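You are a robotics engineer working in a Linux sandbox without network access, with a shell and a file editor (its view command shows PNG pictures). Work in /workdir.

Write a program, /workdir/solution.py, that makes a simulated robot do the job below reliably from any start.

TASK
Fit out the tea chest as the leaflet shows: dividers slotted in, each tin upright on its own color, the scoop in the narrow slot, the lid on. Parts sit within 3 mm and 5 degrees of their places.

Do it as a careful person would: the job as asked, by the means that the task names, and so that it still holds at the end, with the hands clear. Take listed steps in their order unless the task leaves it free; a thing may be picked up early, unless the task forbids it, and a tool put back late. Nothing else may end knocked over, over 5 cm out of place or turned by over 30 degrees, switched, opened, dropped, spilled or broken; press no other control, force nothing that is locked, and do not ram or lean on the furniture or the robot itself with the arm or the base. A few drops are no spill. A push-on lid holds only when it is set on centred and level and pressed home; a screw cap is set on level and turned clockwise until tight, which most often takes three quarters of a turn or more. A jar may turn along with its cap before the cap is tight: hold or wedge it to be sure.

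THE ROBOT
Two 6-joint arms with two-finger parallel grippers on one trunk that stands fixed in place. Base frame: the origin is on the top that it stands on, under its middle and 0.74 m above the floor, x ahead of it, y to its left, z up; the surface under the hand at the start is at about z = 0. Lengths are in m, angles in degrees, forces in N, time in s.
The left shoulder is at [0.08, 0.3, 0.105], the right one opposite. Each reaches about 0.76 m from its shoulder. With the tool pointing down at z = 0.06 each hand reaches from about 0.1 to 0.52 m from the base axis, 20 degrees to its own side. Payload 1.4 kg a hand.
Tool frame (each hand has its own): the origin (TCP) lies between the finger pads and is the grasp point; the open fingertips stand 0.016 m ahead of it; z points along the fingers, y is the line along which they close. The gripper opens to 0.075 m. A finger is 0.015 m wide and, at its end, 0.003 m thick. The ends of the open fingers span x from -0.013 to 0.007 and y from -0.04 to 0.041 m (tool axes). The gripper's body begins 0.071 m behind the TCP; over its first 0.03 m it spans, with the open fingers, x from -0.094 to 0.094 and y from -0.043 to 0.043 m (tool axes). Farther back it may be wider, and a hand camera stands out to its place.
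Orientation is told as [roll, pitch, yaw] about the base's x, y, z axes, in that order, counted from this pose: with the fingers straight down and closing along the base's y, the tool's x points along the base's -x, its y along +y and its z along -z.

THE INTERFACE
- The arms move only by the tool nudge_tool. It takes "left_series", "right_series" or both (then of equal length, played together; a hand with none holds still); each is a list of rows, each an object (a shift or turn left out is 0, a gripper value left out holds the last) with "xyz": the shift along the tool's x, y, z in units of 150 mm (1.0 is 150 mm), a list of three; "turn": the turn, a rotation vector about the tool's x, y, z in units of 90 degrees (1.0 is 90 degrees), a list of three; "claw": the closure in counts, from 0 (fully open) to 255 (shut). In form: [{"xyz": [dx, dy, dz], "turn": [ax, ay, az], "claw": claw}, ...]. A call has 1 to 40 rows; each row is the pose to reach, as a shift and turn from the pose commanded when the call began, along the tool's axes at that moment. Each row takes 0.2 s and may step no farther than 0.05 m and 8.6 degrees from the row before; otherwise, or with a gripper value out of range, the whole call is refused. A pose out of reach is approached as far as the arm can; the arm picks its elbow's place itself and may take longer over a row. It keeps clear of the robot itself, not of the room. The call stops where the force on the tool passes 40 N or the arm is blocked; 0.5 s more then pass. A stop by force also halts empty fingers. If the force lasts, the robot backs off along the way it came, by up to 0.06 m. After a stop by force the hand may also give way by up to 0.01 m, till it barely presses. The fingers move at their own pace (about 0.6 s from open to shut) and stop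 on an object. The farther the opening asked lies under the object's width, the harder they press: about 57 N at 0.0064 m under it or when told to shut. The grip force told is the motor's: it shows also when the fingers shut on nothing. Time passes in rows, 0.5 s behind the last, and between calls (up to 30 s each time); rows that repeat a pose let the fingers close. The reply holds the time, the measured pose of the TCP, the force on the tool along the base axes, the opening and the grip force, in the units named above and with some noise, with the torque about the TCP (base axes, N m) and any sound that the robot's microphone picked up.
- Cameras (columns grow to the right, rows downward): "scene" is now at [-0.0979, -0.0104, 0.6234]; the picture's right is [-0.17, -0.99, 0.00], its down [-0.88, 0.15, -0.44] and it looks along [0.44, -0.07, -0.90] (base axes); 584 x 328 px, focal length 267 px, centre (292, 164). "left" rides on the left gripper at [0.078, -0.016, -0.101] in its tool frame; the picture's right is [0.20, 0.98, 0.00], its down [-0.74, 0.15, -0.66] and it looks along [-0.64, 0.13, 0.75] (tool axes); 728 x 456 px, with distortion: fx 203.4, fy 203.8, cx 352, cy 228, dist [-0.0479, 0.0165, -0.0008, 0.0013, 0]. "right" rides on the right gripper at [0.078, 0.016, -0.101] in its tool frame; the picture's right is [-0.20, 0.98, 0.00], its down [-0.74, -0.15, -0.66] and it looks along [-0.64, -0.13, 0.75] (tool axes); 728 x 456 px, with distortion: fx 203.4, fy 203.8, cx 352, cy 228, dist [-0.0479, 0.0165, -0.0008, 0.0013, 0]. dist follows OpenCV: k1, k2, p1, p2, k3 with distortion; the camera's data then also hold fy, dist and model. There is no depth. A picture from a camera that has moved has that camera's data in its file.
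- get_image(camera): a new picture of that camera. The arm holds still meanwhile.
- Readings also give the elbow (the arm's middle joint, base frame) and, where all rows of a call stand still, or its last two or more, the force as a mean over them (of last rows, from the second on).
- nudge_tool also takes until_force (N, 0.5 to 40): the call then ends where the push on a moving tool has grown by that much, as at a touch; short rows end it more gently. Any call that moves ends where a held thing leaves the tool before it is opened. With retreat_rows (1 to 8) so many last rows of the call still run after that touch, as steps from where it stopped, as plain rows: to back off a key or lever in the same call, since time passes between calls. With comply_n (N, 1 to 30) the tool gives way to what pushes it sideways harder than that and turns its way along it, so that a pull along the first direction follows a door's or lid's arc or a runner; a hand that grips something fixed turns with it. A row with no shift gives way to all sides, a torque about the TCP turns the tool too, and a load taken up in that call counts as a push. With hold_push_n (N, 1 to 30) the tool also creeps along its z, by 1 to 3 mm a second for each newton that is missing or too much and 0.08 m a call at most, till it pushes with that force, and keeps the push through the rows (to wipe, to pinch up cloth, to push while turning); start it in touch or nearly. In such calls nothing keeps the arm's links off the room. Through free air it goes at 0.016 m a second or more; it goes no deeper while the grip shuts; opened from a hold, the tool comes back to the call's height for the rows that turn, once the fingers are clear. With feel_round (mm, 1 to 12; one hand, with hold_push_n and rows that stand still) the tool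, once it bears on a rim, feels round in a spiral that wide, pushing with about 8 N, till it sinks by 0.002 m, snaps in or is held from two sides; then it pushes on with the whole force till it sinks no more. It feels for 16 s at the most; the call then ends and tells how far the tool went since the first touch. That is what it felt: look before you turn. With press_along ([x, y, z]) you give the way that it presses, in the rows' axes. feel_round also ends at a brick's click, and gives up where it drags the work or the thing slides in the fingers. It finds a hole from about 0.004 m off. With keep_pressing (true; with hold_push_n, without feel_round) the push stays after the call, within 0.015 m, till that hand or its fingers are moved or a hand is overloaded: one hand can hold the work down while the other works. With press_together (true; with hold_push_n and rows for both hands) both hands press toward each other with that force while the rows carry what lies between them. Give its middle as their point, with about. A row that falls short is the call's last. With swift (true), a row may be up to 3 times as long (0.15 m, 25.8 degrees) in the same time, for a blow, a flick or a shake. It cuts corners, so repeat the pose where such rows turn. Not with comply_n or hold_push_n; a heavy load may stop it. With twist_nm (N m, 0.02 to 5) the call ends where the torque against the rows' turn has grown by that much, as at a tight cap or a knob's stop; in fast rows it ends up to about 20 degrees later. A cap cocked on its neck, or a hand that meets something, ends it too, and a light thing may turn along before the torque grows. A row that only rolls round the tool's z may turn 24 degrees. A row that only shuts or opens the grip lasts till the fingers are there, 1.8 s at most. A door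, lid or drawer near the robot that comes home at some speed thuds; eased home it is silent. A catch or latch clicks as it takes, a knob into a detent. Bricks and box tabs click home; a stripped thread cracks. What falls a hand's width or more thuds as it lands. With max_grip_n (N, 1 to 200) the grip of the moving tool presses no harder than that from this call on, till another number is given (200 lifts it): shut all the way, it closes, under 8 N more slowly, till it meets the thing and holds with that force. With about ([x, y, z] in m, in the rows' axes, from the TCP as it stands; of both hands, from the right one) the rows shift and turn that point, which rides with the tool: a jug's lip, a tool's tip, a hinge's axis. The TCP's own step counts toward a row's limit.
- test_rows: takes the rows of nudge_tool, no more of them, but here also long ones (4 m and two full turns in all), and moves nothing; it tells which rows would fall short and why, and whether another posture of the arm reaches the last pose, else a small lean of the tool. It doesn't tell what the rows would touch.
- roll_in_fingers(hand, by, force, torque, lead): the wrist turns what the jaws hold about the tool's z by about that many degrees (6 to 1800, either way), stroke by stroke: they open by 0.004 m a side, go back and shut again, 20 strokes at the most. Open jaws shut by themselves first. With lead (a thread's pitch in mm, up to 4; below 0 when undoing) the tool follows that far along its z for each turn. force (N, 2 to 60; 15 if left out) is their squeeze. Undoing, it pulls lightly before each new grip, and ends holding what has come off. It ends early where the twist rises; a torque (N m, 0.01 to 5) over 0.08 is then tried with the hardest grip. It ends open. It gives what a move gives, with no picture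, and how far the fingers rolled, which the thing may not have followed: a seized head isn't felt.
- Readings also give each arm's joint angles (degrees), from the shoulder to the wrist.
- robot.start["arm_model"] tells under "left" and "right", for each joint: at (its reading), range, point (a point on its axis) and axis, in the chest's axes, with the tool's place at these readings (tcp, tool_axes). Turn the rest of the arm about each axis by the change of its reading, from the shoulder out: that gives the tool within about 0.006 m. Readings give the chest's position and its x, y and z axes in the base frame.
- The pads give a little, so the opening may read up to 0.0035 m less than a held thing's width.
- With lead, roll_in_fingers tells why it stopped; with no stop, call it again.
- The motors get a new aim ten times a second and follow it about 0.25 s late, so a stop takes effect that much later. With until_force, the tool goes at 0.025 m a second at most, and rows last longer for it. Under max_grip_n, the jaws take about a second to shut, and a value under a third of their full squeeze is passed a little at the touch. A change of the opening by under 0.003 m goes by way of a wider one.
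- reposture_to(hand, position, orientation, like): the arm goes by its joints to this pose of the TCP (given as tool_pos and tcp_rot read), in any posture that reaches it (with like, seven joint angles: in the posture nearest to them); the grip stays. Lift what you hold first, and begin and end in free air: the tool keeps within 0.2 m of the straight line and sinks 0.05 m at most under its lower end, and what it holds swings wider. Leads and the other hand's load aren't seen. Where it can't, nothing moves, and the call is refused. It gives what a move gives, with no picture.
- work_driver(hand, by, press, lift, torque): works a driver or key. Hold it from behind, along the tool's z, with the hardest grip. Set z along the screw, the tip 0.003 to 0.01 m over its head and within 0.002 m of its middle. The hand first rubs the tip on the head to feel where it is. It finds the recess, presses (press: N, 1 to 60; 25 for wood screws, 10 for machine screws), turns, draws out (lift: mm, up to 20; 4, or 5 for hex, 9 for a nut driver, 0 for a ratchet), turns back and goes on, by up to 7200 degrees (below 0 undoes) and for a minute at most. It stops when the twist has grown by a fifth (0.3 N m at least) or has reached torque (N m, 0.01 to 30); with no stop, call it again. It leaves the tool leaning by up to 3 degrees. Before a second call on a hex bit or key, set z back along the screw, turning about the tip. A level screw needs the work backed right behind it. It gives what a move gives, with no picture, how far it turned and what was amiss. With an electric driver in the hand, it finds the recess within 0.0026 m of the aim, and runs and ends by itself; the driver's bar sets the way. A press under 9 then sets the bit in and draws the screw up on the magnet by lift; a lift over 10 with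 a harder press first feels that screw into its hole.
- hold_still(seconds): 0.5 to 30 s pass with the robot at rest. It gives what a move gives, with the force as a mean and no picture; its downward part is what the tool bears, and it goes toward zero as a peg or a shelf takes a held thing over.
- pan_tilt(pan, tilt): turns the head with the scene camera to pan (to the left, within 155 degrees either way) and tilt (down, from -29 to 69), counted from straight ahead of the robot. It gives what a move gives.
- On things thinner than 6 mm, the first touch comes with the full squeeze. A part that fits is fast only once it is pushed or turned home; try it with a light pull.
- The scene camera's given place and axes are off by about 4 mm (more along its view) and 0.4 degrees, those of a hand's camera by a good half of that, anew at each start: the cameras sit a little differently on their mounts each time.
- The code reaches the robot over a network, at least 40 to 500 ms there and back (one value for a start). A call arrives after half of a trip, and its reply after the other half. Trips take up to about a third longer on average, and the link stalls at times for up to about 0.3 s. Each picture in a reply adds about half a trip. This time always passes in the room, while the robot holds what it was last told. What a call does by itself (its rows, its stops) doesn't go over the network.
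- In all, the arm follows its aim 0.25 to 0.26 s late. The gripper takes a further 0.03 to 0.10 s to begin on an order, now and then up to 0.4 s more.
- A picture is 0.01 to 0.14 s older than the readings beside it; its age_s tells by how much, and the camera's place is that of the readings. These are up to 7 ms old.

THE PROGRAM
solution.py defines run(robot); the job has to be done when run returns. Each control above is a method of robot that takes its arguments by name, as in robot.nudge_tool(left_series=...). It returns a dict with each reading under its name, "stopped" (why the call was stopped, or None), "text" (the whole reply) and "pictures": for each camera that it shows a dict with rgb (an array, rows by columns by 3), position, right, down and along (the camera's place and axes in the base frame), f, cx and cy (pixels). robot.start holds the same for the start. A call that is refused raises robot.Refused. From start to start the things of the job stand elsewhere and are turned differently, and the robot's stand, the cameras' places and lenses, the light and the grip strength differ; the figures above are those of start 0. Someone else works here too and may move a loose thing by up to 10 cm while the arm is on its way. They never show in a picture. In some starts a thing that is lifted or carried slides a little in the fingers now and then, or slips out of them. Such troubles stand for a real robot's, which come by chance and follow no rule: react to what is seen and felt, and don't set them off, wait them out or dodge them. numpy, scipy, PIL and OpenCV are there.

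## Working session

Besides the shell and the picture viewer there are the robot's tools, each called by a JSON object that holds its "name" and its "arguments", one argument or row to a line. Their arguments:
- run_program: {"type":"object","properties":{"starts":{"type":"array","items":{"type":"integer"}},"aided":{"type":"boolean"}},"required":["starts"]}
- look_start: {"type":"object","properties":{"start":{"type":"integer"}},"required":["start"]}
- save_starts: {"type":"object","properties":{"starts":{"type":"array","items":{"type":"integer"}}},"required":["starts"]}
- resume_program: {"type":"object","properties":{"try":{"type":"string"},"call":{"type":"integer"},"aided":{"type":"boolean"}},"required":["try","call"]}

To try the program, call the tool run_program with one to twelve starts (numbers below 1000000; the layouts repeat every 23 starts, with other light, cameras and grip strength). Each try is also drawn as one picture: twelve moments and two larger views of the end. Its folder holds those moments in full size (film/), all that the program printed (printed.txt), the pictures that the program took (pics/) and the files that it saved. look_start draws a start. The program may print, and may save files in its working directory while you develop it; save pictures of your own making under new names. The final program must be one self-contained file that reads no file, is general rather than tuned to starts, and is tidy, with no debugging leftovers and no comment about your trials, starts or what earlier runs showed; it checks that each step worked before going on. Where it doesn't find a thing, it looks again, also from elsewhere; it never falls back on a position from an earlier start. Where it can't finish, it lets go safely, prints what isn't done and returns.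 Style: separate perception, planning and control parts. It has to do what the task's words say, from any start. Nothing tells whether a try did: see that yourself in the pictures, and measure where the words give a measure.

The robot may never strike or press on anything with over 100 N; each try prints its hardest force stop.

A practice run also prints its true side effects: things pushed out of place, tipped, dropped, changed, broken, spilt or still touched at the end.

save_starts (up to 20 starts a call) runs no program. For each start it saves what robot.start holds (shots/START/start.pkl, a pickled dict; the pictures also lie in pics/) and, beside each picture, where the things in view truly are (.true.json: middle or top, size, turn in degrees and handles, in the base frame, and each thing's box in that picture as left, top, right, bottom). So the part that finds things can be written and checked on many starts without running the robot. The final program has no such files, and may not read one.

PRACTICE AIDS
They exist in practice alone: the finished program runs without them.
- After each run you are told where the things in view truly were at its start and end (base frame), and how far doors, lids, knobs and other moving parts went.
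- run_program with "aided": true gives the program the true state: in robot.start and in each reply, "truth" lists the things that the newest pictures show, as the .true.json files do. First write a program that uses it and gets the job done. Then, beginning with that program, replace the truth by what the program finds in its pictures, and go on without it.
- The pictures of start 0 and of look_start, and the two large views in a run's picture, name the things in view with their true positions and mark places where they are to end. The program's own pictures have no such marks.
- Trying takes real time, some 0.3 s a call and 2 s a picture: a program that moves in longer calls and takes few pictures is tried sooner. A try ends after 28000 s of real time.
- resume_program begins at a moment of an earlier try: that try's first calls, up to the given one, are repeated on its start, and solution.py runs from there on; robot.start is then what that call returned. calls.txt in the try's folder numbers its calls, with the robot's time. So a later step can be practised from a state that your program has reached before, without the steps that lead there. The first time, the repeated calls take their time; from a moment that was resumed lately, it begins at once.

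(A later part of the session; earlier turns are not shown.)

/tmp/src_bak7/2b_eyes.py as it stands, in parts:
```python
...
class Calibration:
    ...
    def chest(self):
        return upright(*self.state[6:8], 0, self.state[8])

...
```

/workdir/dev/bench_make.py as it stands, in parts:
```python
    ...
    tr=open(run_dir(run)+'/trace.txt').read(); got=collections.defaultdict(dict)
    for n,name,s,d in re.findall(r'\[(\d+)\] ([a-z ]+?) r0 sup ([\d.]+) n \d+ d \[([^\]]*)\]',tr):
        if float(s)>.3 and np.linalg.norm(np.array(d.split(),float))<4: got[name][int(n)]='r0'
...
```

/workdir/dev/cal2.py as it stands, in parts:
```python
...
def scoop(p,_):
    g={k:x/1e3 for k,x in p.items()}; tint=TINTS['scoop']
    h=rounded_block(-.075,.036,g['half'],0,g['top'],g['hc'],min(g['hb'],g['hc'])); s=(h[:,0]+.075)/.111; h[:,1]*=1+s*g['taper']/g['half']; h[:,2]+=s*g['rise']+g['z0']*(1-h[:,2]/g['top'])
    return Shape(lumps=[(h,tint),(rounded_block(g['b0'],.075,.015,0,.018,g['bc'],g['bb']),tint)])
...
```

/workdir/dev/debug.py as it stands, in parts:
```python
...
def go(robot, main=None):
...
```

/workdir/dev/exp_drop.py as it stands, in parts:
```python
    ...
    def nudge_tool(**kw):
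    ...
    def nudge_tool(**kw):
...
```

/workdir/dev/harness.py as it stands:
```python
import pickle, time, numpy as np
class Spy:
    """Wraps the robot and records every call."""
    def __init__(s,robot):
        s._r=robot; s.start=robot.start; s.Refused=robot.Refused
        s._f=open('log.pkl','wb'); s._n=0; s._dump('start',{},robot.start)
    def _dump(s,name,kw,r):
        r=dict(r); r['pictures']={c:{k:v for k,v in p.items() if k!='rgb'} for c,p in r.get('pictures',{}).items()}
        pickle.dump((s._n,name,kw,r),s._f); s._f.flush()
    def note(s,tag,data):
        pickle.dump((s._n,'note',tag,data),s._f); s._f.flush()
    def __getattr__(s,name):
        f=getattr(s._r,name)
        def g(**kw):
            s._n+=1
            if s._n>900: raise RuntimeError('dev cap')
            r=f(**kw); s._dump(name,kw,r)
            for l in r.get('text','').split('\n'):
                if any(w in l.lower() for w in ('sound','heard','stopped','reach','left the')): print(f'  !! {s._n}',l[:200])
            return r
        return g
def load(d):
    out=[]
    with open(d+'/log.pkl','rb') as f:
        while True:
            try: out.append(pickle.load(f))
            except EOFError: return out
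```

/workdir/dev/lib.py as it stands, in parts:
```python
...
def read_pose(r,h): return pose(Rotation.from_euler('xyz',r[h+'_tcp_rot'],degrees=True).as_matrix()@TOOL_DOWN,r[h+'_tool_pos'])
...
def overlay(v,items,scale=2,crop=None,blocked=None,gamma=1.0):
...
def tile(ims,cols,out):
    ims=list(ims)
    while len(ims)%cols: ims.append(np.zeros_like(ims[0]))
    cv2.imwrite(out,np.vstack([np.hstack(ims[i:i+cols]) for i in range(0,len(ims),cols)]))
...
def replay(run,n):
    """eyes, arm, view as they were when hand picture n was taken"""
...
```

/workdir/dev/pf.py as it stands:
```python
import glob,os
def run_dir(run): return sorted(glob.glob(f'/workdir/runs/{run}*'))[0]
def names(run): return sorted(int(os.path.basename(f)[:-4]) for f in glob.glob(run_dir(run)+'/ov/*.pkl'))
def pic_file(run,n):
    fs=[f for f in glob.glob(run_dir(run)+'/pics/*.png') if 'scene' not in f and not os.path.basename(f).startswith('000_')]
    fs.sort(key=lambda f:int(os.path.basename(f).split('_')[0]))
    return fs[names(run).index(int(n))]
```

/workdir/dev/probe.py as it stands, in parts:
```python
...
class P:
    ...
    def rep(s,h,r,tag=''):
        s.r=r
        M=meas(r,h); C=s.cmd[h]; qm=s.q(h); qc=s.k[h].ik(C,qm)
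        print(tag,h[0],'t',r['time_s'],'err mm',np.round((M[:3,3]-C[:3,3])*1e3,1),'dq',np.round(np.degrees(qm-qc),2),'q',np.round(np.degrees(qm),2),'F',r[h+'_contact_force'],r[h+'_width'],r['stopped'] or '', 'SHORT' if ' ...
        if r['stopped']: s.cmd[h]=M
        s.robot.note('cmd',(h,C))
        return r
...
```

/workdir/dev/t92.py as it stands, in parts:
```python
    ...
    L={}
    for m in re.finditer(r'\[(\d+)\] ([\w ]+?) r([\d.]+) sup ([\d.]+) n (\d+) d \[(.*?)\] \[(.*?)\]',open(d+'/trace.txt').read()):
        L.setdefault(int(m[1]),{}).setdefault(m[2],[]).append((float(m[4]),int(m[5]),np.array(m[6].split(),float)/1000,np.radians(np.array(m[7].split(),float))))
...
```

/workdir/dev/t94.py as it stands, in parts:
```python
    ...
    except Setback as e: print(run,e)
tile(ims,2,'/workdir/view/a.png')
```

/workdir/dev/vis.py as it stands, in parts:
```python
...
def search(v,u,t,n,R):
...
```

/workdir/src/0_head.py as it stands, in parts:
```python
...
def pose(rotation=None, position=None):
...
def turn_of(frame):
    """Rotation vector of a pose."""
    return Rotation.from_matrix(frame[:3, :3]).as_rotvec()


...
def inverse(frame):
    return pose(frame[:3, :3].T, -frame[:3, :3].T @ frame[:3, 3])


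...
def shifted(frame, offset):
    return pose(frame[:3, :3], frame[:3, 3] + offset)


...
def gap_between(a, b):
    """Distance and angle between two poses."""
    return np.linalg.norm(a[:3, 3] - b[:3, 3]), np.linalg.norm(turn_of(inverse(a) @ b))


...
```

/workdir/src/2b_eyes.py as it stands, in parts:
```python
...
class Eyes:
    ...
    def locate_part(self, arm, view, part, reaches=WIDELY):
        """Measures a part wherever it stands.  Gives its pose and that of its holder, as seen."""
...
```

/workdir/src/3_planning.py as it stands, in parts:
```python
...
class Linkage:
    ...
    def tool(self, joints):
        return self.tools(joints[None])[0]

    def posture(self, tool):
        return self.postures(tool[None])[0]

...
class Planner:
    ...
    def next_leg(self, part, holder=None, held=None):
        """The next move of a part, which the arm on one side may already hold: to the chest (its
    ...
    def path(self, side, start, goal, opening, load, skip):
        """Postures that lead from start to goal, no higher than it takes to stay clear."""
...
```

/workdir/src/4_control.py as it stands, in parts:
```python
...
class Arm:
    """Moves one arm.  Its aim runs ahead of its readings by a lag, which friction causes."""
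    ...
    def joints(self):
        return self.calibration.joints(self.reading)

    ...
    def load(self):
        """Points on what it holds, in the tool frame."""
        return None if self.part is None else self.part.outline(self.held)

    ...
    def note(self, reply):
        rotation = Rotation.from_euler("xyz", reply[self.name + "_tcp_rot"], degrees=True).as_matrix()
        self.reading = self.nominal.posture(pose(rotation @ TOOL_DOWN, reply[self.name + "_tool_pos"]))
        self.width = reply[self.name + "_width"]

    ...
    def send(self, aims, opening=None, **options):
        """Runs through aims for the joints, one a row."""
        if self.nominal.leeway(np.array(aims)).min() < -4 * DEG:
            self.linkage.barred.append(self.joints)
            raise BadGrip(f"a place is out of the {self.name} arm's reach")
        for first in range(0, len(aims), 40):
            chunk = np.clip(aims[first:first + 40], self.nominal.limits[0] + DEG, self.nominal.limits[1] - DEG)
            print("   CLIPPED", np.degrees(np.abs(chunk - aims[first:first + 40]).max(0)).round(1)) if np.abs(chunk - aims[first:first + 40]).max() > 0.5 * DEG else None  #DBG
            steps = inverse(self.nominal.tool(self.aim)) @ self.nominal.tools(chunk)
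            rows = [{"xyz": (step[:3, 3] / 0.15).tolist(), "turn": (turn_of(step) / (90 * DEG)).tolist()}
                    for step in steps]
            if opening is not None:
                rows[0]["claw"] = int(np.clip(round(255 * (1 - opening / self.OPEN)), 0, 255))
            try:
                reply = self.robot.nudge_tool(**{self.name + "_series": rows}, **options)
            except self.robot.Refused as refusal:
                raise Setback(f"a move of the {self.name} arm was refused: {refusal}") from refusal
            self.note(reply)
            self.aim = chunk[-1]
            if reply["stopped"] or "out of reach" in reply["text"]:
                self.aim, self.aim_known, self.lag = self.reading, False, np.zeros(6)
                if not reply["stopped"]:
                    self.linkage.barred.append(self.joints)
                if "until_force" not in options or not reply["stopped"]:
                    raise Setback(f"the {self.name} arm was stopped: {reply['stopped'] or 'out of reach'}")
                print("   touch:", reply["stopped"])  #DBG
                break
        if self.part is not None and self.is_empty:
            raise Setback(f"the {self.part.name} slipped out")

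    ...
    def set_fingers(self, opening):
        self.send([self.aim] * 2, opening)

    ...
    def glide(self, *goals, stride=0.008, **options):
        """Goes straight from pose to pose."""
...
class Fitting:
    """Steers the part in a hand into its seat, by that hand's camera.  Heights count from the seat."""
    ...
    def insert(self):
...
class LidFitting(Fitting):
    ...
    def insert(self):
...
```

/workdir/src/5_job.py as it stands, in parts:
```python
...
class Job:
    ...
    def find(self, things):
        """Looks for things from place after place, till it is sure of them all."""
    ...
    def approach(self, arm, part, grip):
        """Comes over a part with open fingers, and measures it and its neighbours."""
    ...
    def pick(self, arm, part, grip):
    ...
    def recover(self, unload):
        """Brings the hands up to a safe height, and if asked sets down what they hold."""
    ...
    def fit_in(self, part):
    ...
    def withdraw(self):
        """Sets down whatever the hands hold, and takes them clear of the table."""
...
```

```bash
cd /workdir/dev; cat > t95.py <<'EOF'
from lib import *
import re
ims=[]
for s in (312,315,317,320,322,318):
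    run=f'053_start{s}'; d=run_dir(run)
    txt=open(d+'/trace.txt').read(); part=txt[txt.index('== scoop'):txt.index('== lid')]
    n=int(re.findall(r'\[(\d+)\] scoop within',part)[-1]); N=names(run); m=N[N.index(n)-1]
    eyes,arm,v=replay(run,m); w=eyes.workplace
    L=load(d); print(s,arm.name,m,n)
    seat=w.chest.pose@w.scoop.seat
    for k,name,kw,r in L:
        if m-2<=k<=n and name=='nudge_tool':
            T=read_pose(r,arm.name); rd=arm.nominal.posture(T); T=arm.linkage.tool(arm.calibration.joints(rd)); e=inverse(seat)@T@arm.held
            rows=kw[arm.name+'_series']
            print('   ',k,len(rows),rows[0].get('claw'),'w',r[arm.name+'_width'],(e[:3,3]*1000).round(1),np.degrees(turn_of(e)).round(1),r[arm.name+'_contact_force'])
    print('    held',(arm.held[:3,3]*1000).round(2),np.degrees(turn_of(inverse(w.scoop.grips[np.argmin([gap_between(g,inverse(arm.held))[1] for g in w.scoop.grips])])@inverse(arm.held))).round(1), 'tool y in chest',(inverse(seat)@arm.tool)[:3,1].round(2))
    ims.append(overlay(v,[(w.scoop.shape,arm.tool@arm.held)],2,crop=(260,230)))
    e2,a2,v2=replay(run,n); e2.locate_part(a2,v2,e2.workplace.scoop)
    ims.append(overlay(v2,[(w.scoop.shape,e2.workplace.scoop.pose)],2,crop=(260,230)))
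tile(ims[:8],4,'/workdir/view/a.png')
EOF
python3 t95.py
```

```text
312 right 344 347
    343 3 None w 0.0131 [-0.5  0.4  2. ] [-0.2  0.4  0.2] [2.4, 0.7, -1.4]
    345 2 197 w 0.017 [-0.5 -0.5  2.1] [ 0.1  0.5 -0. ] [2.8, 0.6, -1.0]
    346 9 None w 0.017 [-1.7  0.6 53.1] [ 0.2  0.7 -0.1] [1.9, -0.4, -3.2]
    held [ 0.26  0.08 22.8 ] [ 0.1  0.2 -0.4] tool y in chest [ 0.01 -1.    0.  ]
    [053_start312:347] scoop within sup 0.86 n 110 [ 0.16  1.86 -0.08] [ 0.   0.  -0.4]
315 left 288 291
    287 3 None w 0.0129 [-1.1  0.4  0.9] [-0.1 -0.5 -0. ] [-7.6, 4.4, -0.2]
    289 2 197 w 0.017 [ 1.5 -1.2 -0.2] [-0.6 -1.1  0.1] [2.6, -1.4, 1.4]
    290 9 None w 0.017 [ 1.8 -2.  48.1] [-0.9 -1.1 -0. ] [-2.8, 2.3, -3.2]
    held [ 0.73  0.71 24.16] [0.  0.1 0.7] tool y in chest [ 0.01  1.   -0.  ]
    [053_start315:291] scoop within sup 0.83 n 70 [-0.32 -1.83  0.01] [-0.1  0.1 -0.6]
317 left 286 289
    285 3 None w 0.0129 [ 0.7 -0.5  0.4] [ 0.  -0.2  0.3] [2.9, 0.4, 4.0]
    287 2 197 w 0.0163 [0.2 0.2 0.6] [ 0.1 -0.1  0.3] [0.4, -0.3, -0.3]
    288 9 None w 0.0168 [ 2.2  1.7 51.9] [ 0.4 -0.3  0.4] [0.6, 0.4, -2.4]
    held [ 1.11  0.23 22.14] [-0.1  0.3  0.1] tool y in chest [ 0. -1.  0.]
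    [053_start317:289] scoop within sup 0.75 n 101 [-0.34  1.64 -0.1 ] [0.  0.1 0.1]
320 left 251 254
    250 3 None w 0.013 [-0.5 -0.7  1.1] [ 0.  -0.2  0.2] [2.8, -2.3, 1.3]
    252 2 197 w 0.017 [-0.4  0.   1.5] [ 0.3 -0.2  0.1] [-1.4, 0.7, -0.3]
    253 9 None w 0.017 [-1.1  1.3 53.1] [ 0.8 -0.  -0.1] [0.3, 0.2, -2.3]
    held [-1.16  0.06 22.86] [ 0.3  0.2 -0.3] tool y in chest [ 0.01 -1.   -0.01]
    [053_start320:254] scoop within sup 0.91 n 117 [-0.09  1.44 -0.06] [0.  0.  0.5]
322 right 300 303
    299 3 None w 0.0129 [0.2 1.  1.1] [0.1 0.4 0.2] [3.2, 1.7, 0.7]
    301 2 197 w 0.0169 [ 0.3 -0.5  1.2] [-0.2  0.4  0.3] [1.4, 0.5, 0.3]
    302 9 None w 0.0169 [ 0.2 -1.9 53.7] [-0.5  0.3  0.3] [-0.6, 0.6, -2.5]
    held [ 2.63 -0.54 23.92] [0.2 2.1 0. ] tool y in chest [-0.  1. -0.]
    [053_start322:303] scoop within sup 0.67 n 76 [-1.34 -1.68 -0.1 ] [ 0.   0.1 -0. ]
318 right 298 301
    297 7 None w 0.0129 [0.2 0.3 1.2] [ 0.1 -0.1  0.1] [0.2, -1.8, 1.5]
    299 2 197 w 0.0168 [0.2 0.7 0.1] [ 0.   0.1 -0. ] [3.7, 2.3, 1.0]
    300 9 None w 0.0168 [ 0.1  0.6 51.4] [-0.   0.4 -0.1] [0.7, -0.5, -3.1]
    held [-0.    0.16 23.02] [-0.1  0.2  0.1] tool y in chest [-0. -1. -0.]
    [053_start318:301] scoop within sup 0.87 n 112 [ 0.07 -0.08 -0.14] [-0.   0.   0.2]
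```

View /workdir/view/a.png

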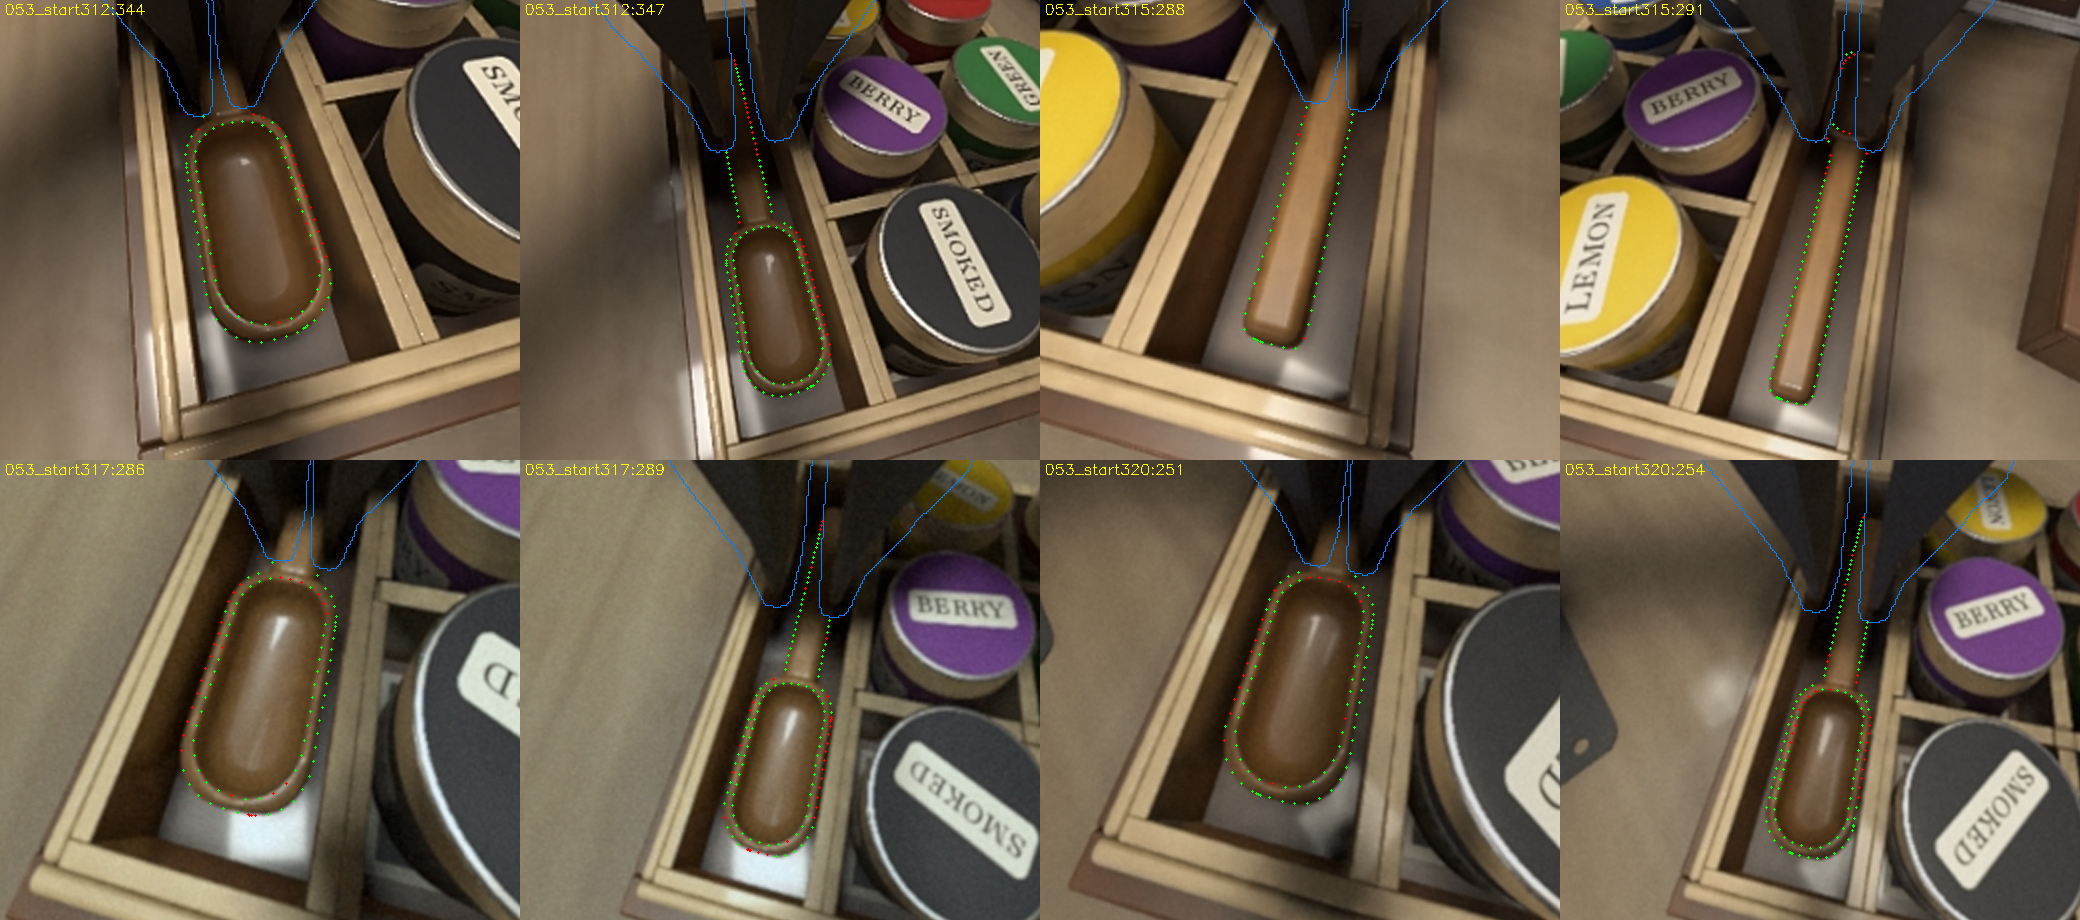

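```bash
cd /workdir/dev; cat > t96.py <<'EOF'
from lib import *
import re,glob,os
rows=[]
for d in sorted(glob.glob('/workdir/runs/04[4-9]*')+glob.glob('/workdir/runs/05[0-9]*')):
    if not os.path.exists(d+'/trace.txt'): continue
    run=os.path.basename(d); txt=open(d+'/trace.txt').read().split('\n'); L=None; N=names(run)
    for i,l in enumerate(txt):
        if 'PLACED' not in l: continue
        back=[j for j in range(i-1,max(i-40,0),-1) if re.match(r'\s+(centre|sink 1 )',txt[j])]
        if not back: continue
        j=back[0]; seg='\n'.join(txt[j:i])
        mm=re.search(r'\[(\d+)\] (\w+( tin)?) within',seg)
        if not mm or 'PLACED' in seg: continue
        n=int(mm[1]); name=mm[2]
        if name!='scoop' and 'tin' not in name: continue
        vec=lambda s: np.array(re.search(r'\[([^\]]*)\]',s)[1].split(),float)
        m=N[N.index(n)-1]
        try: eyes,side,p=pickle.load(open(f'{d}/ov/{m:03d}.pkl','rb'))
        except Exception as e: continue
        arm=eyes.arms[side]
        if arm.held is None: continue
        L=L or load(d); Ts=[]
        for k,nm,kw,r in L:
            if m-2<=k<=n and nm=='nudge_tool': Ts.append(arm.nominal.tool(arm.nominal.posture(read_pose(r,arm.name))))
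        if len(Ts)!=3: continue
        R=arm.held[:3,:3]; sgn=np.sign(R[1,1]); sx=np.sign(R[0,0])
        f=lambda e: np.array([sx*e[0],sgn*e[1]])
        mv=lambda a,b: f(R.T@(inverse(a)@b)[:3,3]*1000)
        rows.append([name=='scoop',side,*f(vec(txt[j])),*f(vec(l)),*mv(Ts[0],Ts[1]),*mv(Ts[1],Ts[2]),arm.held[1,3]*1000,*np.degrees(arm.joints)])
A=np.array(rows); np.save('/tmp/rel.npy',A)
for sc in (1,0):
  for side in (1,-1):
    B=A[(A[:,0]==sc)&(A[:,1]==side)]; d=B[:,4:6]-B[:,2:4]
    print('scoop' if sc else 'tin',side,len(B),'before',B[:,2:4].mean(0),B[:,2:4].std(0),'after',B[:,4:6].mean(0),B[:,4:6].std(0),'shift',d.mean(0),d.std(0),'release move',B[:,6:8].mean(0),B[:,6:8].std(0),'rise move',B[:,8:10].mean(0),B[:,8:10].std(0))
  B=A[A[:,0]==sc]; d=B[:,4:6]-B[:,2:4]
  for ax in (0,1):
    M=np.column_stack([np.ones(len(B)),B[:,6+ax],B[:,8+ax],B[:,2+ax]]); c=np.linalg.lstsq(M,d[:,ax],rcond=None)[0]; print('   axis',ax,'const, release, rise, before',c,'resid',(d[:,ax]-M@c).std())
EOF
python3 t96.py
```

```text
scoop 1 29 before [0.157 0.272] [0.513 0.55 ] after [-0.091 -0.173] [0.582 0.927] shift [-0.249 -0.445] [0.472 1.02 ] release move [-0.315 -0.54 ] [1.107 0.63 ] rise move [-0.533 -0.029] [2.264 1.   ]
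scoop -1 22 before [-0.018  0.201] [0.606 0.493] after [-0.184 -0.337] [0.686 0.85 ] shift [-0.166 -0.538] [0.505 0.899] release move [-0.051 -0.357] [0.389 0.758] rise move [-0.817  0.391] [1.294 1.449]
   axis 0 const, release, rise, before [-0.189  0.056 -0.01  -0.231] resid 0.46548358422858344
   axis 1 const, release, rise, before [-0.208  0.27  -0.201 -0.506] resid 0.8389964682835489
tin 1 232 before [0.038 0.238] [0.549 0.545] after [-0.096  0.156] [0.758 0.743] shift [-0.134 -0.082] [0.606 0.732] release move [-0.08  -0.096] [0.674 0.773] rise move [-0.019 -0.079] [1.806 1.792]
tin -1 173 before [0.09  0.064] [0.575 0.512] after [-0.042  0.079] [0.662 0.707] shift [-0.132  0.016] [0.66  0.581] release move [-0.028 -0.091] [0.62 0.56] rise move [0.119 0.364] [1.744 1.755]
   axis 0 const, release, rise, before [-0.108  0.125 -0.009 -0.289] resid 0.5997417488535012
   axis 1 const, release, rise, before [ 0.032  0.274 -0.056 -0.249] resid 0.6085799193466547
```

```bash
cd /workdir/dev; cat > exp_rel.py <<'EOF'
"""practice only: ways of letting go"""
from lib import *
import lib
def main(robot):
    job=Job(robot); w=job.workplace
    job.find([job.chest,w.lid,w.rest,*w.tins,w.scoop])
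    mode={'m':0}
    def let_go(self,opening,rise):
        width=self.width; self.part=None
        if mode['m']&1:
            c=lambda o:int(np.clip(round(255*(1-o/self.OPEN)),0,255))
            rows=[{'claw':c(width-0.0005)}]*3+[{'claw':c(opening)}]*2
            self.note(self.robot.nudge_tool(**{self.name+'_series':rows}))
        else: self.set_fingers(opening)
        self.glide(shifted(self.tool,rise*Z))
    Arm.let_go=let_go
    for part in (w.scoop,):
        print('==',part.name); job.fit_in(part)
        for k in range(16):
            mode['m']=k%4; Fitting.HOVER=0.0 if k&2 else 0.0012
            print('== MODE',mode['m'])
            try:
                leg=job.planner.next_leg(part); a=job.arms[leg.side]; g=inverse(part.pose)@leg.start
                job.approach(a,part,g); job.pick(a,part,g); job.seat(a,part)
            except Setback as e:
                print('SETBACK',e); job.recover(True); job.fit_in(part)
    job.withdraw()
EOF
cat > ../solution.py <<'EOF'
import sys; sys.path.insert(0,'/workdir/dev')
import debug, exp_rel
def run(robot): debug.go(robot, exp_rel.main)
EOF
```

```text
(no output)
```

{"name": "run_program", "arguments": {
  "starts": [312,315,317,320,322,304]
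}}

```text
start 312: the program ran to its end; ended at 764 s after 263 calls; force stops 1, the hardest at 40 N; side effects: none; picture: runs/054_start312/film.png
truly, at the start (base frame, m): tea chest middle [0.331, -0.219, 0.023], turned -95.0 degrees; long divider middle [0.278, -0.426, 0.027], turned -89.0 degrees; short divider middle [0.242, -0.426, 0.027], turned -89.0 degrees; short divider middle [0.206, -0.427, 0.027], turned -89.0 degrees; red tea tin middle [0.371, -0.014, 0.03], turned 167.0 degrees; green tea tin middle [0.373, 0.178, 0.03], turned 133.0 degrees; blue tea tin middle [0.097, 0.025, 0.03], turned -179.0 degrees; yellow tea tin middle [0.217, -0.023, 0.03], turned -65.0 degrees; purple tea tin middle [0.427, 0.072, 0.03], turned 156.0 degrees; black tea tin middle [0.654, 0.106, 0.03], turned -47.0 degrees; tea scoop middle [0.108, -0.158, 0.009], turned -18.0 degrees; tea chest lid middle [0.414, -0.45, 0.032], turned -88.0 degrees; large tier middle [0.42, 0.32, 0.017], turned -90.0 degrees; divider rest middle [0.242, -0.426, 0.01], turned -89.0 degrees; small tier middle [0.255, 0.31, 0.017], turned -90.0 degrees; crown middle [0.275, 0.415, 0.011], turned -90.0 degrees
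truly, at the end (base frame, m): tea chest middle [0.332, -0.219, 0.023], turned -95.0 degrees; long divider middle [0.278, -0.426, 0.027], turned -89.0 degrees; short divider middle [0.242, -0.426, 0.027], turned -89.0 degrees; short divider middle [0.206, -0.427, 0.027], turned -89.0 degrees; red tea tin middle [0.371, -0.014, 0.03], turned 167.0 degrees; green tea tin middle [0.373, 0.178, 0.03], turned 133.0 degrees; blue tea tin middle [0.097, 0.025, 0.03], turned -179.0 degrees; yellow tea tin middle [0.217, -0.023, 0.03], turned -65.0 degrees; purple tea tin middle [0.427, 0.072, 0.03], turned 156.0 degrees; black tea tin middle [0.654, 0.106, 0.03], turned -47.0 degrees; tea scoop middle [0.278, -0.214, 0.017], turned -99.0 degrees; tea chest lid middle [0.414, -0.45, 0.032], turned -88.0 degrees; small tier middle [0.255, 0.31, 0.017], turned -90.0 degrees; leaflet middle [0.619, -0.18, 0.133], turned -90.0 degrees; large tier middle [0.42, 0.32, 0.017], turned -90.0 degrees

start 315: the program ran to its end; ended at 823 s after 295 calls; force stops 0; side effects: none; picture: runs/054_start315/film.png
truly, at the start (base frame, m): tea chest middle [0.353, 0.109, 0.023], turned 10.0 degrees; long divider middle [0.277, -0.175, 0.027], turned -90.0 degrees; short divider middle [0.241, -0.175, 0.027], turned -90.0 degrees; short divider middle [0.205, -0.174, 0.027], turned -90.0 degrees; red tea tin middle [0.161, 0.308, 0.03], turned -136.0 degrees; green tea tin middle [0.5, 0.485, 0.03], turned 81.0 degrees; blue tea tin middle [0.247, -0.043, 0.03], turned 175.0 degrees; yellow tea tin middle [0.381, 0.473, 0.03], turned 109.0 degrees; purple tea tin middle [0.256, 0.354, 0.03], turned 104.0 degrees; black tea tin middle [0.456, 0.365,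 0.03], turned -43.0 degrees; tea scoop middle [0.36, 0.314, 0.009], turned 85.0 degrees; tea chest lid middle [0.41, -0.14, 0.032], turned 83.0 degrees; candelabra arm middle [0.349, -0.516, 0.051], turned 0.0 degrees; divider rest middle [0.241, -0.175, 0.01], turned -90.0 degrees; candelabra arm middle [0.349, -0.563, 0.051], turned 0.0 degrees; leaflet middle [0.619, 0.12, 0.133], turned -90.0 degrees
truly, at the end (base frame, m): tea chest middle [0.355, 0.105, 0.023], turned 10.0 degrees; long divider middle [0.277, -0.175, 0.027], turned -90.0 degrees; short divider middle [0.241, -0.175, 0.027], turned -90.0 degrees; short divider middle [0.205, -0.174, 0.027], turned -90.0 degrees; red tea tin middle [0.161, 0.308, 0.03], turned -136.0 degrees; green tea tin middle [0.5, 0.485, 0.03], turned 81.0 degrees; blue tea tin middle [0.247, -0.043, 0.03], turned 175.0 degrees; yellow tea tin middle [0.331, 0.526, 0.03], turned 110.0 degrees; purple tea tin middle [0.256, 0.354, 0.03], turned 104.0 degrees; black tea tin middle [0.456, 0.365, 0.03], turned -43.0 degrees; tea scoop middle [0.363, 0.05, 0.017], turned 8.0 degrees; tea chest lid middle [0.41, -0.14, 0.032], turned 83.0 degrees; divider rest middle [0.241, -0.175, 0.01], turned -90.0 degrees; leaflet middle [0.619, 0.12, 0.133], turned -90.0 degrees

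start 317: the program ran to its end; ended at 811 s after 371 calls; force stops 0; side effects: cb arm is still touched; picture: runs/054_start317/film.png
truly, at the start (base frame, m): tea chest middle [0.36, 0.035, 0.023], turned -103.0 degrees; long divider middle [0.205, -0.154, 0.027], turned -93.0 degrees; short divider middle [0.169, -0.152, 0.027], turned -93.0 degrees; short divider middle [0.133, -0.15, 0.027], turned -93.0 degrees; red tea tin middle [0.369, 0.255, 0.03], turned 52.0 degrees; green tea tin middle [0.538, 0.311, 0.03], turned 2.0 degrees; blue tea tin middle [0.158, -0.041, 0.03], turned 3.0 degrees; yellow tea tin middle [0.324, 0.38, 0.03], turned -47.0 degrees; purple tea tin middle [0.134, 0.133, 0.03], turned -6.0 degrees; black tea tin middle [0.447, 0.268, 0.03], turned -176.0 degrees; tea scoop middle [0.24, 0.224, 0.009], turned -176.0 degrees; tea chest lid middle [0.404, -0.221, 0.032], turned -86.0 degrees; large tier middle [0.42, 0.52, 0.017], turned -90.0 degrees; small tier middle [0.255, 0.51, 0.017], turned -90.0 degrees; divider rest middle [0.169, -0.152, 0.01], turned -93.0 degrees; candelabra arm middle [0.349, -0.616, 0.051], turned 0.0 degrees
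truly, at the end (base frame, m): tea chest middle [0.363, 0.034, 0.023], turned -103.0 degrees; long divider middle [0.205, -0.154, 0.027], turned -93.0 degrees; short divider middle [0.169, -0.152, 0.027], turned -93.0 degrees; short divider middle [0.133, -0.15, 0.027], turned -93.0 degrees; red tea tin middle [0.369, 0.255, 0.03], turned 52.0 degrees; green tea tin middle [0.538, 0.311, 0.03], turned 2.0 degrees; blue tea tin middle [0.158, -0.041, 0.03], turned 3.0 degrees; yellow tea tin middle [0.324, 0.38, 0.03], turned -47.0 degrees; purple tea tin middle [0.134, 0.133, 0.03], turned -6.0 degrees; black tea tin middle [0.447, 0.268, 0.03], turned -176.0 degrees; tea scoop middle [0.306, 0.047, 0.017], turned -102.0 degrees; tea chest lid middle [0.404, -0.221, 0.032], turned -86.0 degrees; candelabra arm middle [0.349, -0.663, 0.051], turned 0.0 degrees; candelabra arm middle [0.349, -0.616, 0.051], turned 0.0 degrees; candelabra arm middle [0.349, -0.71, 0.051], turned 0.0 degrees; candelabra arm middle [0.349, -0.757, 0.051], turned 0.0 degrees

start 320: the program ran to its end; ended at 762 s after 280 calls; force stops 1, the hardest at 40 N; side effects: none; picture: runs/054_start320/film.png
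truly, at the start (base frame, m): tea chest middle [0.223, 0.115, 0.023], turned -144.0 degrees; long divider middle [0.289, -0.158, 0.027], turned -86.0 degrees; short divider middle [0.253, -0.161, 0.027], turned -86.0 degrees; short divider middle [0.217, -0.164, 0.027], turned -86.0 degrees; red tea tin middle [0.333, 0.489, 0.03], turned -109.0 degrees; green tea tin middle [0.359, 0.327, 0.03], turned -158.0 degrees; blue tea tin middle [0.223, 0.338, 0.03], turned 135.0 degrees; yellow tea tin middle [0.463, 0.316, 0.03], turned -127.0 degrees; purple tea tin middle [0.418, 0.417, 0.03], turned -91.0 degrees; black tea tin middle [0.433, 0.08, 0.03], turned 172.0 degrees; tea chest lid middle [0.467, -0.223, 0.032], turned -14.0 degrees; candelabra arm middle [0.349, -0.516, 0.051], turned 0.0 degrees; divider rest middle [0.253, -0.161, 0.01], turned -86.0 degrees; leaflet middle [0.619, 0.12, 0.133], turned -90.0 degrees; candelabra arm middle [0.349, -0.563, 0.051], turned 0.0 degrees; candelabra arm middle [0.349, -0.61, 0.051], turned 0.0 degrees
truly, at the end (base frame, m): tea chest middle [0.223, 0.114, 0.023], turned -144.0 degrees; long divider middle [0.289, -0.158, 0.027], turned -86.0 degrees; short divider middle [0.253, -0.161, 0.027], turned -86.0 degrees; short divider middle [0.217, -0.164, 0.027], turned -86.0 degrees; red tea tin middle [0.333, 0.489, 0.03], turned -109.0 degrees; green tea tin middle [0.359, 0.327, 0.03], turned -158.0 degrees; blue tea tin middle [0.223, 0.338, 0.03], turned 135.0 degrees; yellow tea tin middle [0.463, 0.316, 0.03], turned -127.0 degrees; purple tea tin middle [0.418, 0.417, 0.03], turned -91.0 degrees; black tea tin middle [0.433, 0.08, 0.03], turned 172.0 degrees; tea scoop middle [0.189, 0.158, 0.017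], turned -146.0 degrees; tea chest lid middle [0.467, -0.223, 0.032], turned -14.0 degrees; divider rest middle [0.253, -0.161, 0.01], turned -86.0 degrees; leaflet middle [0.619, 0.12, 0.133], turned -90.0 degrees

start 322: the program ran to its end; ended at 648 s after 257 calls; force stops 0; side effects: none; picture: runs/054_start322/film.png
truly, at the start (base frame, m): tea chest middle [0.235, -0.176, 0.023], turned 91.0 degrees; long divider middle [0.226, -0.417, 0.027], turned -87.0 degrees; short divider middle [0.19, -0.419, 0.027], turned -87.0 degrees; short divider middle [0.154, -0.421, 0.027], turned -87.0 degrees; red tea tin middle [0.317, -0.002, 0.03], turned -50.0 degrees; green tea tin middle [0.071, 0.092, 0.03], turned -37.0 degrees; blue tea tin middle [0.302, 0.17, 0.03], turned -17.0 degrees; yellow tea tin middle [0.427, 0.166, 0.03], turned 22.0 degrees; purple tea tin middle [0.067, -0.091, 0.03], turned 161.0 degrees; black tea tin middle [0.403, -0.082, 0.03], turned 121.0 degrees; tea scoop middle [0.215, 0.107, 0.009], turned 108.0 degrees; tea chest lid middle [0.37, -0.385, 0.032], turned -90.0 degrees; large tier middle [0.37, 0.37, 0.017], turned -90.0 degrees; small tier middle [0.205, 0.36, 0.017], turned -90.0 degrees; leaflet middle [0.569, -0.13, 0.133], turned -90.0 degrees; medium tier middle [0.39, 0.535, 0.017], turned -90.0 degrees
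truly, at the end (base frame, m): tea chest middle [0.234, -0.176, 0.023], turned 90.0 degrees; long divider middle [0.226, -0.417, 0.027], turned -87.0 degrees; short divider middle [0.19, -0.419, 0.027], turned -87.0 degrees; short divider middle [0.154, -0.421, 0.027], turned -87.0 degrees; red tea tin middle [0.317, -0.002, 0.03], turned -50.0 degrees; green tea tin middle [0.071, 0.092, 0.03], turned -37.0 degrees; blue tea tin middle [0.302, 0.17, 0.03], turned -17.0 degrees; yellow tea tin middle [0.427, 0.166, 0.03], turned 22.0 degrees; purple tea tin middle [0.067, -0.091, 0.03], turned 161.0 degrees; black tea tin middle [0.403, -0.082, 0.03], turned 121.0 degrees; tea scoop middle [0.296, -0.176, 0.017], turned 92.0 degrees; tea chest lid middle [0.37, -0.385, 0.032], turned -90.0 degrees; leaflet middle [0.569, -0.13, 0.133], turned -90.0 degrees; divider rest middle [0.19, -0.419, 0.01], turned -87.0 degrees; small tier middle [0.205, 0.36, 0.017], turned -90.0 degrees

start 304: the program ran to its end; ended at 306 s after 167 calls; force stops 0; side effects: none; picture: runs/054_start304/film.png
truly, at the start (base frame, m): tea chest middle [0.275, 0.008, 0.023], turned 172.0 degrees; long divider middle [0.246, -0.233, 0.027], turned -98.0 degrees; short divider middle [0.21, -0.228, 0.027], turned -98.0 degrees; short divider middle [0.175, -0.223, 0.027], turned -98.0 degrees; red tea tin middle [0.404, 0.284, 0.03], turned 77.0 degrees; green tea tin middle [0.496, 0.354, 0.03], turned 1.0 degrees; blue tea tin middle [0.437, -0.026, 0.03], turned 153.0 degrees; yellow tea tin middle [0.527, 0.282, 0.03], turned -6.0 degrees; purple tea tin middle [0.356, 0.181, 0.03], turned -25.0 degrees; black tea tin middle [0.158, 0.183, 0.03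], turned 100.0 degrees; tea scoop middle [0.25, 0.207, 0.009], turned -71.0 degrees; tea chest lid middle [0.406, -0.251, 0.032], turned -89.0 degrees; divider rest middle [0.21, -0.228, 0.01], turned -98.0 degrees; large tier middle [0.42, 0.52, 0.017], turned -90.0 degrees; small tier middle [0.255, 0.51, 0.017], turned -90.0 degrees; candelabra arm middle [0.349, -0.616, 0.051], turned 0.0 degrees
truly, at the end (base frame, m): tea chest middle [0.274, 0.007, 0.023], turned 172.0 degrees; long divider middle [0.246, -0.233, 0.027], turned -98.0 degrees; short divider middle [0.21, -0.228, 0.027], turned -98.0 degrees; short divider middle [0.175, -0.223, 0.027], turned -98.0 degrees; red tea tin middle [0.404, 0.284, 0.03], turned 77.0 degrees; green tea tin middle [0.496, 0.354, 0.03], turned 1.0 degrees; blue tea tin middle [0.437, -0.026, 0.03], turned 153.0 degrees; yellow tea tin middle [0.527, 0.282, 0.03], turned -6.0 degrees; purple tea tin middle [0.356, 0.181, 0.03], turned -25.0 degrees; black tea tin middle [0.158, 0.183, 0.03], turned 100.0 degrees; tea scoop middle [0.281, 0.062, 0.017], turned 171.0 degrees; tea chest lid middle [0.406, -0.251, 0.032], turned -89.0 degrees
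```

```bash
cd /workdir/dev; cp baseline_052.py ../solution.py; cat > t97.py <<'EOF'
from lib import *
import re,glob,os
rows=[]
for d in sorted(glob.glob('/workdir/runs/'+sys.argv[1]+'*')):
    run=os.path.basename(d); N=names(run)
    for seg in open(d+'/trace.txt').read().split('== MODE ')[1:]:
        if 'SETBACK' in seg or 'PLACED' not in seg: print(run,'setback',re.findall('SETBACK.*',seg)); continue
        ls=seg.split('\n'); vec=lambda s: np.array(re.search(r'\[([^\]]*)\]',s)[1].split(),float)
        b=[l for l in ls if re.match(r'\s+(centre|sink \d )',l)]; a=[l for l in ls if 'PLACED' in l][0]
        n=int(re.findall(r'\[(\d+)\] [\w ]+ within',seg)[-1]); eyes,side,p=pickle.load(open(f'{d}/ov/{N[N.index(n)-1]:03d}.pkl','rb')); R=eyes.arms[side].held
        s=np.sign([R[0,0],R[1,1],1]); rows.append([int(seg[0]),*(vec(b[-1])*s),*(vec(a)*s),len(b)])
A=np.array(rows)
for m in np.unique(A[:,0]):
    B=A[A[:,0]==m]; d=B[:,4:6]-B[:,1:3]
    print(int(m),len(B),'before',B[:,1:4].mean(0),B[:,1:4].std(0),'shift',d.mean(0),d.std(0),'final rms',np.sqrt((B[:,4:6]**2).mean(0)),'max',np.hypot(*B[:,4:6].T).max().round(1),'looks',B[:,7].mean().round(1))
EOF
python3 t97.py 054
```

```text
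054_start304 setback ['SETBACK the fingers missed the scoop']
054_start304 setback ['SETBACK the fingers missed the scoop']
054_start304 setback ['SETBACK the fingers missed the scoop']
054_start304 setback ['SETBACK the fingers missed the scoop', 'SETBACK the fingers missed the scoop', 'SETBACK the fingers missed the scoop', 'SETBACK the fingers missed the scoop', 'SETBACK the fingers missed the scoop', 'SETBACK the fingers missed the scoop', "SETBACK the scoop isn't where it was", "SETBACK a place is out of the arm's reach", "SETBACK a place is out of the arm's reach", "SETBACK a place is out of the arm's reach", "SETBACK a place is out of the arm's reach", "SETBACK a place is out of the arm's reach", "SETBACK a place is out of the arm's reach", "SETBACK a place is out of the arm's reach", "SETBACK',e); job.recover(True); job.fit_in(part)"]
054_start312 setback ['SETBACK the right arm was stopped: stopped in row 1 (right hand): the force on the tool passed its limit at 40 N (the readings are from after the stop); the commanded pose is now the measured one', 'SETBACK the scoop is out of reach', 'SETBACK the scoop is out of reach', 'SETBACK the scoop is out of reach', 'SETBACK the scoop is out of reach', "SETBACK the scoop isn't where it was", 'SETBACK the scoop is out of reach', 'SETBACK the scoop is out of reach', "SETBACK the scoop isn't where it was", 'SETBACK the scoop is out of reach', "SETBACK',e); job.recover(True); job.fit_in(part)"]
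054_start315 setback ['SETBACK the fingers missed the scoop', 'SETBACK the scoop is out of reach', 'SETBACK the scoop is out of reach', 'SETBACK the scoop is out of reach', "SETBACK the scoop isn't where it was", "SETBACK the scoop isn't where it was", 'SETBACK the scoop is out of reach', "SETBACK the scoop isn't where it was", 'SETBACK the scoop is out of reach', 'SETBACK the scoop is out of reach', "SETBACK the scoop isn't where it was", 'SETBACK the scoop is out of reach', "SETBACK',e); job.recover(True); job.fit_in(part)"]
054_start317 setback ['SETBACK the fingers missed the scoop', "SETBACK the scoop isn't where it was", "SETBACK the scoop isn't where it was", "SETBACK the scoop isn't where it was", "SETBACK the scoop isn't where it was", 'SETBACK the scoop is out of reach', 'SETBACK the scoop is out of reach', "SETBACK the scoop isn't where it was", 'SETBACK the scoop is out of reach', "SETBACK the scoop isn't where it was", "SETBACK the scoop isn't where it was", "SETBACK',e); job.recover(True); job.fit_in(part)"]
054_start320 setback ['SETBACK the left arm was stopped: stopped in row 1 (left hand): the force on the tool passed its limit at 40 N (the readings are from after the stop); the commanded pose is now the measured one']
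054_start320 setback ['SETBACK the fingers missed the scoop', 'SETBACK the scoop is out of reach', 'SETBACK the scoop is out of reach', 'SETBACK the scoop is out of reach', "SETBACK the scoop isn't where it was", "SETBACK the scoop isn't where it was", 'SETBACK the scoop is out of reach', 'SETBACK the scoop is out of reach', "SETBACK the scoop isn't where it was", 'SETBACK the scoop is out of reach', "SETBACK the scoop isn't where it was", 'SETBACK the scoop is out of reach', "SETBACK',e); job.recover(True); job.fit_in(part)"]
054_start322 setback ['SETBACK the fingers missed the scoop', 'SETBACK the scoop is out of reach', 'SETBACK the scoop is out of reach', 'SETBACK the scoop is out of reach', 'SETBACK the scoop is out of reach', 'SETBACK the scoop is out of reach', 'SETBACK the scoop is out of reach', "SETBACK the scoop isn't where it was", 'SETBACK the scoop is out of reach', "SETBACK',e); job.recover(True); job.fit_in(part)"]
0 2 before [ 0.015  0.04  -0.075] [0.545 0.08  0.355] shift [-0.085 -0.38 ] [0.115 1.46 ] final rms [0.664 1.421] max 1.9 looks 1.0
1 2 before [ 0.06   1.075 -0.06 ] [0.06  0.085 0.64 ] shift [ 0.02  -1.475] [0.17  1.425] final rms [0.244 1.398] max 1.7 looks 1.5
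2 1 before [ 2.01 -0.31 -0.82] [0. 0. 0.] shift [-0.89  1.18] [0. 0.] final rms [1.12 0.87] max 1.4 looks 9.0
3 1 before [0.35 0.82 0.13] [0. 0. 0.] shift [-0.3  -0.07] [0. 0.] final rms [0.05 0.75] max 0.8 looks 2.0
```

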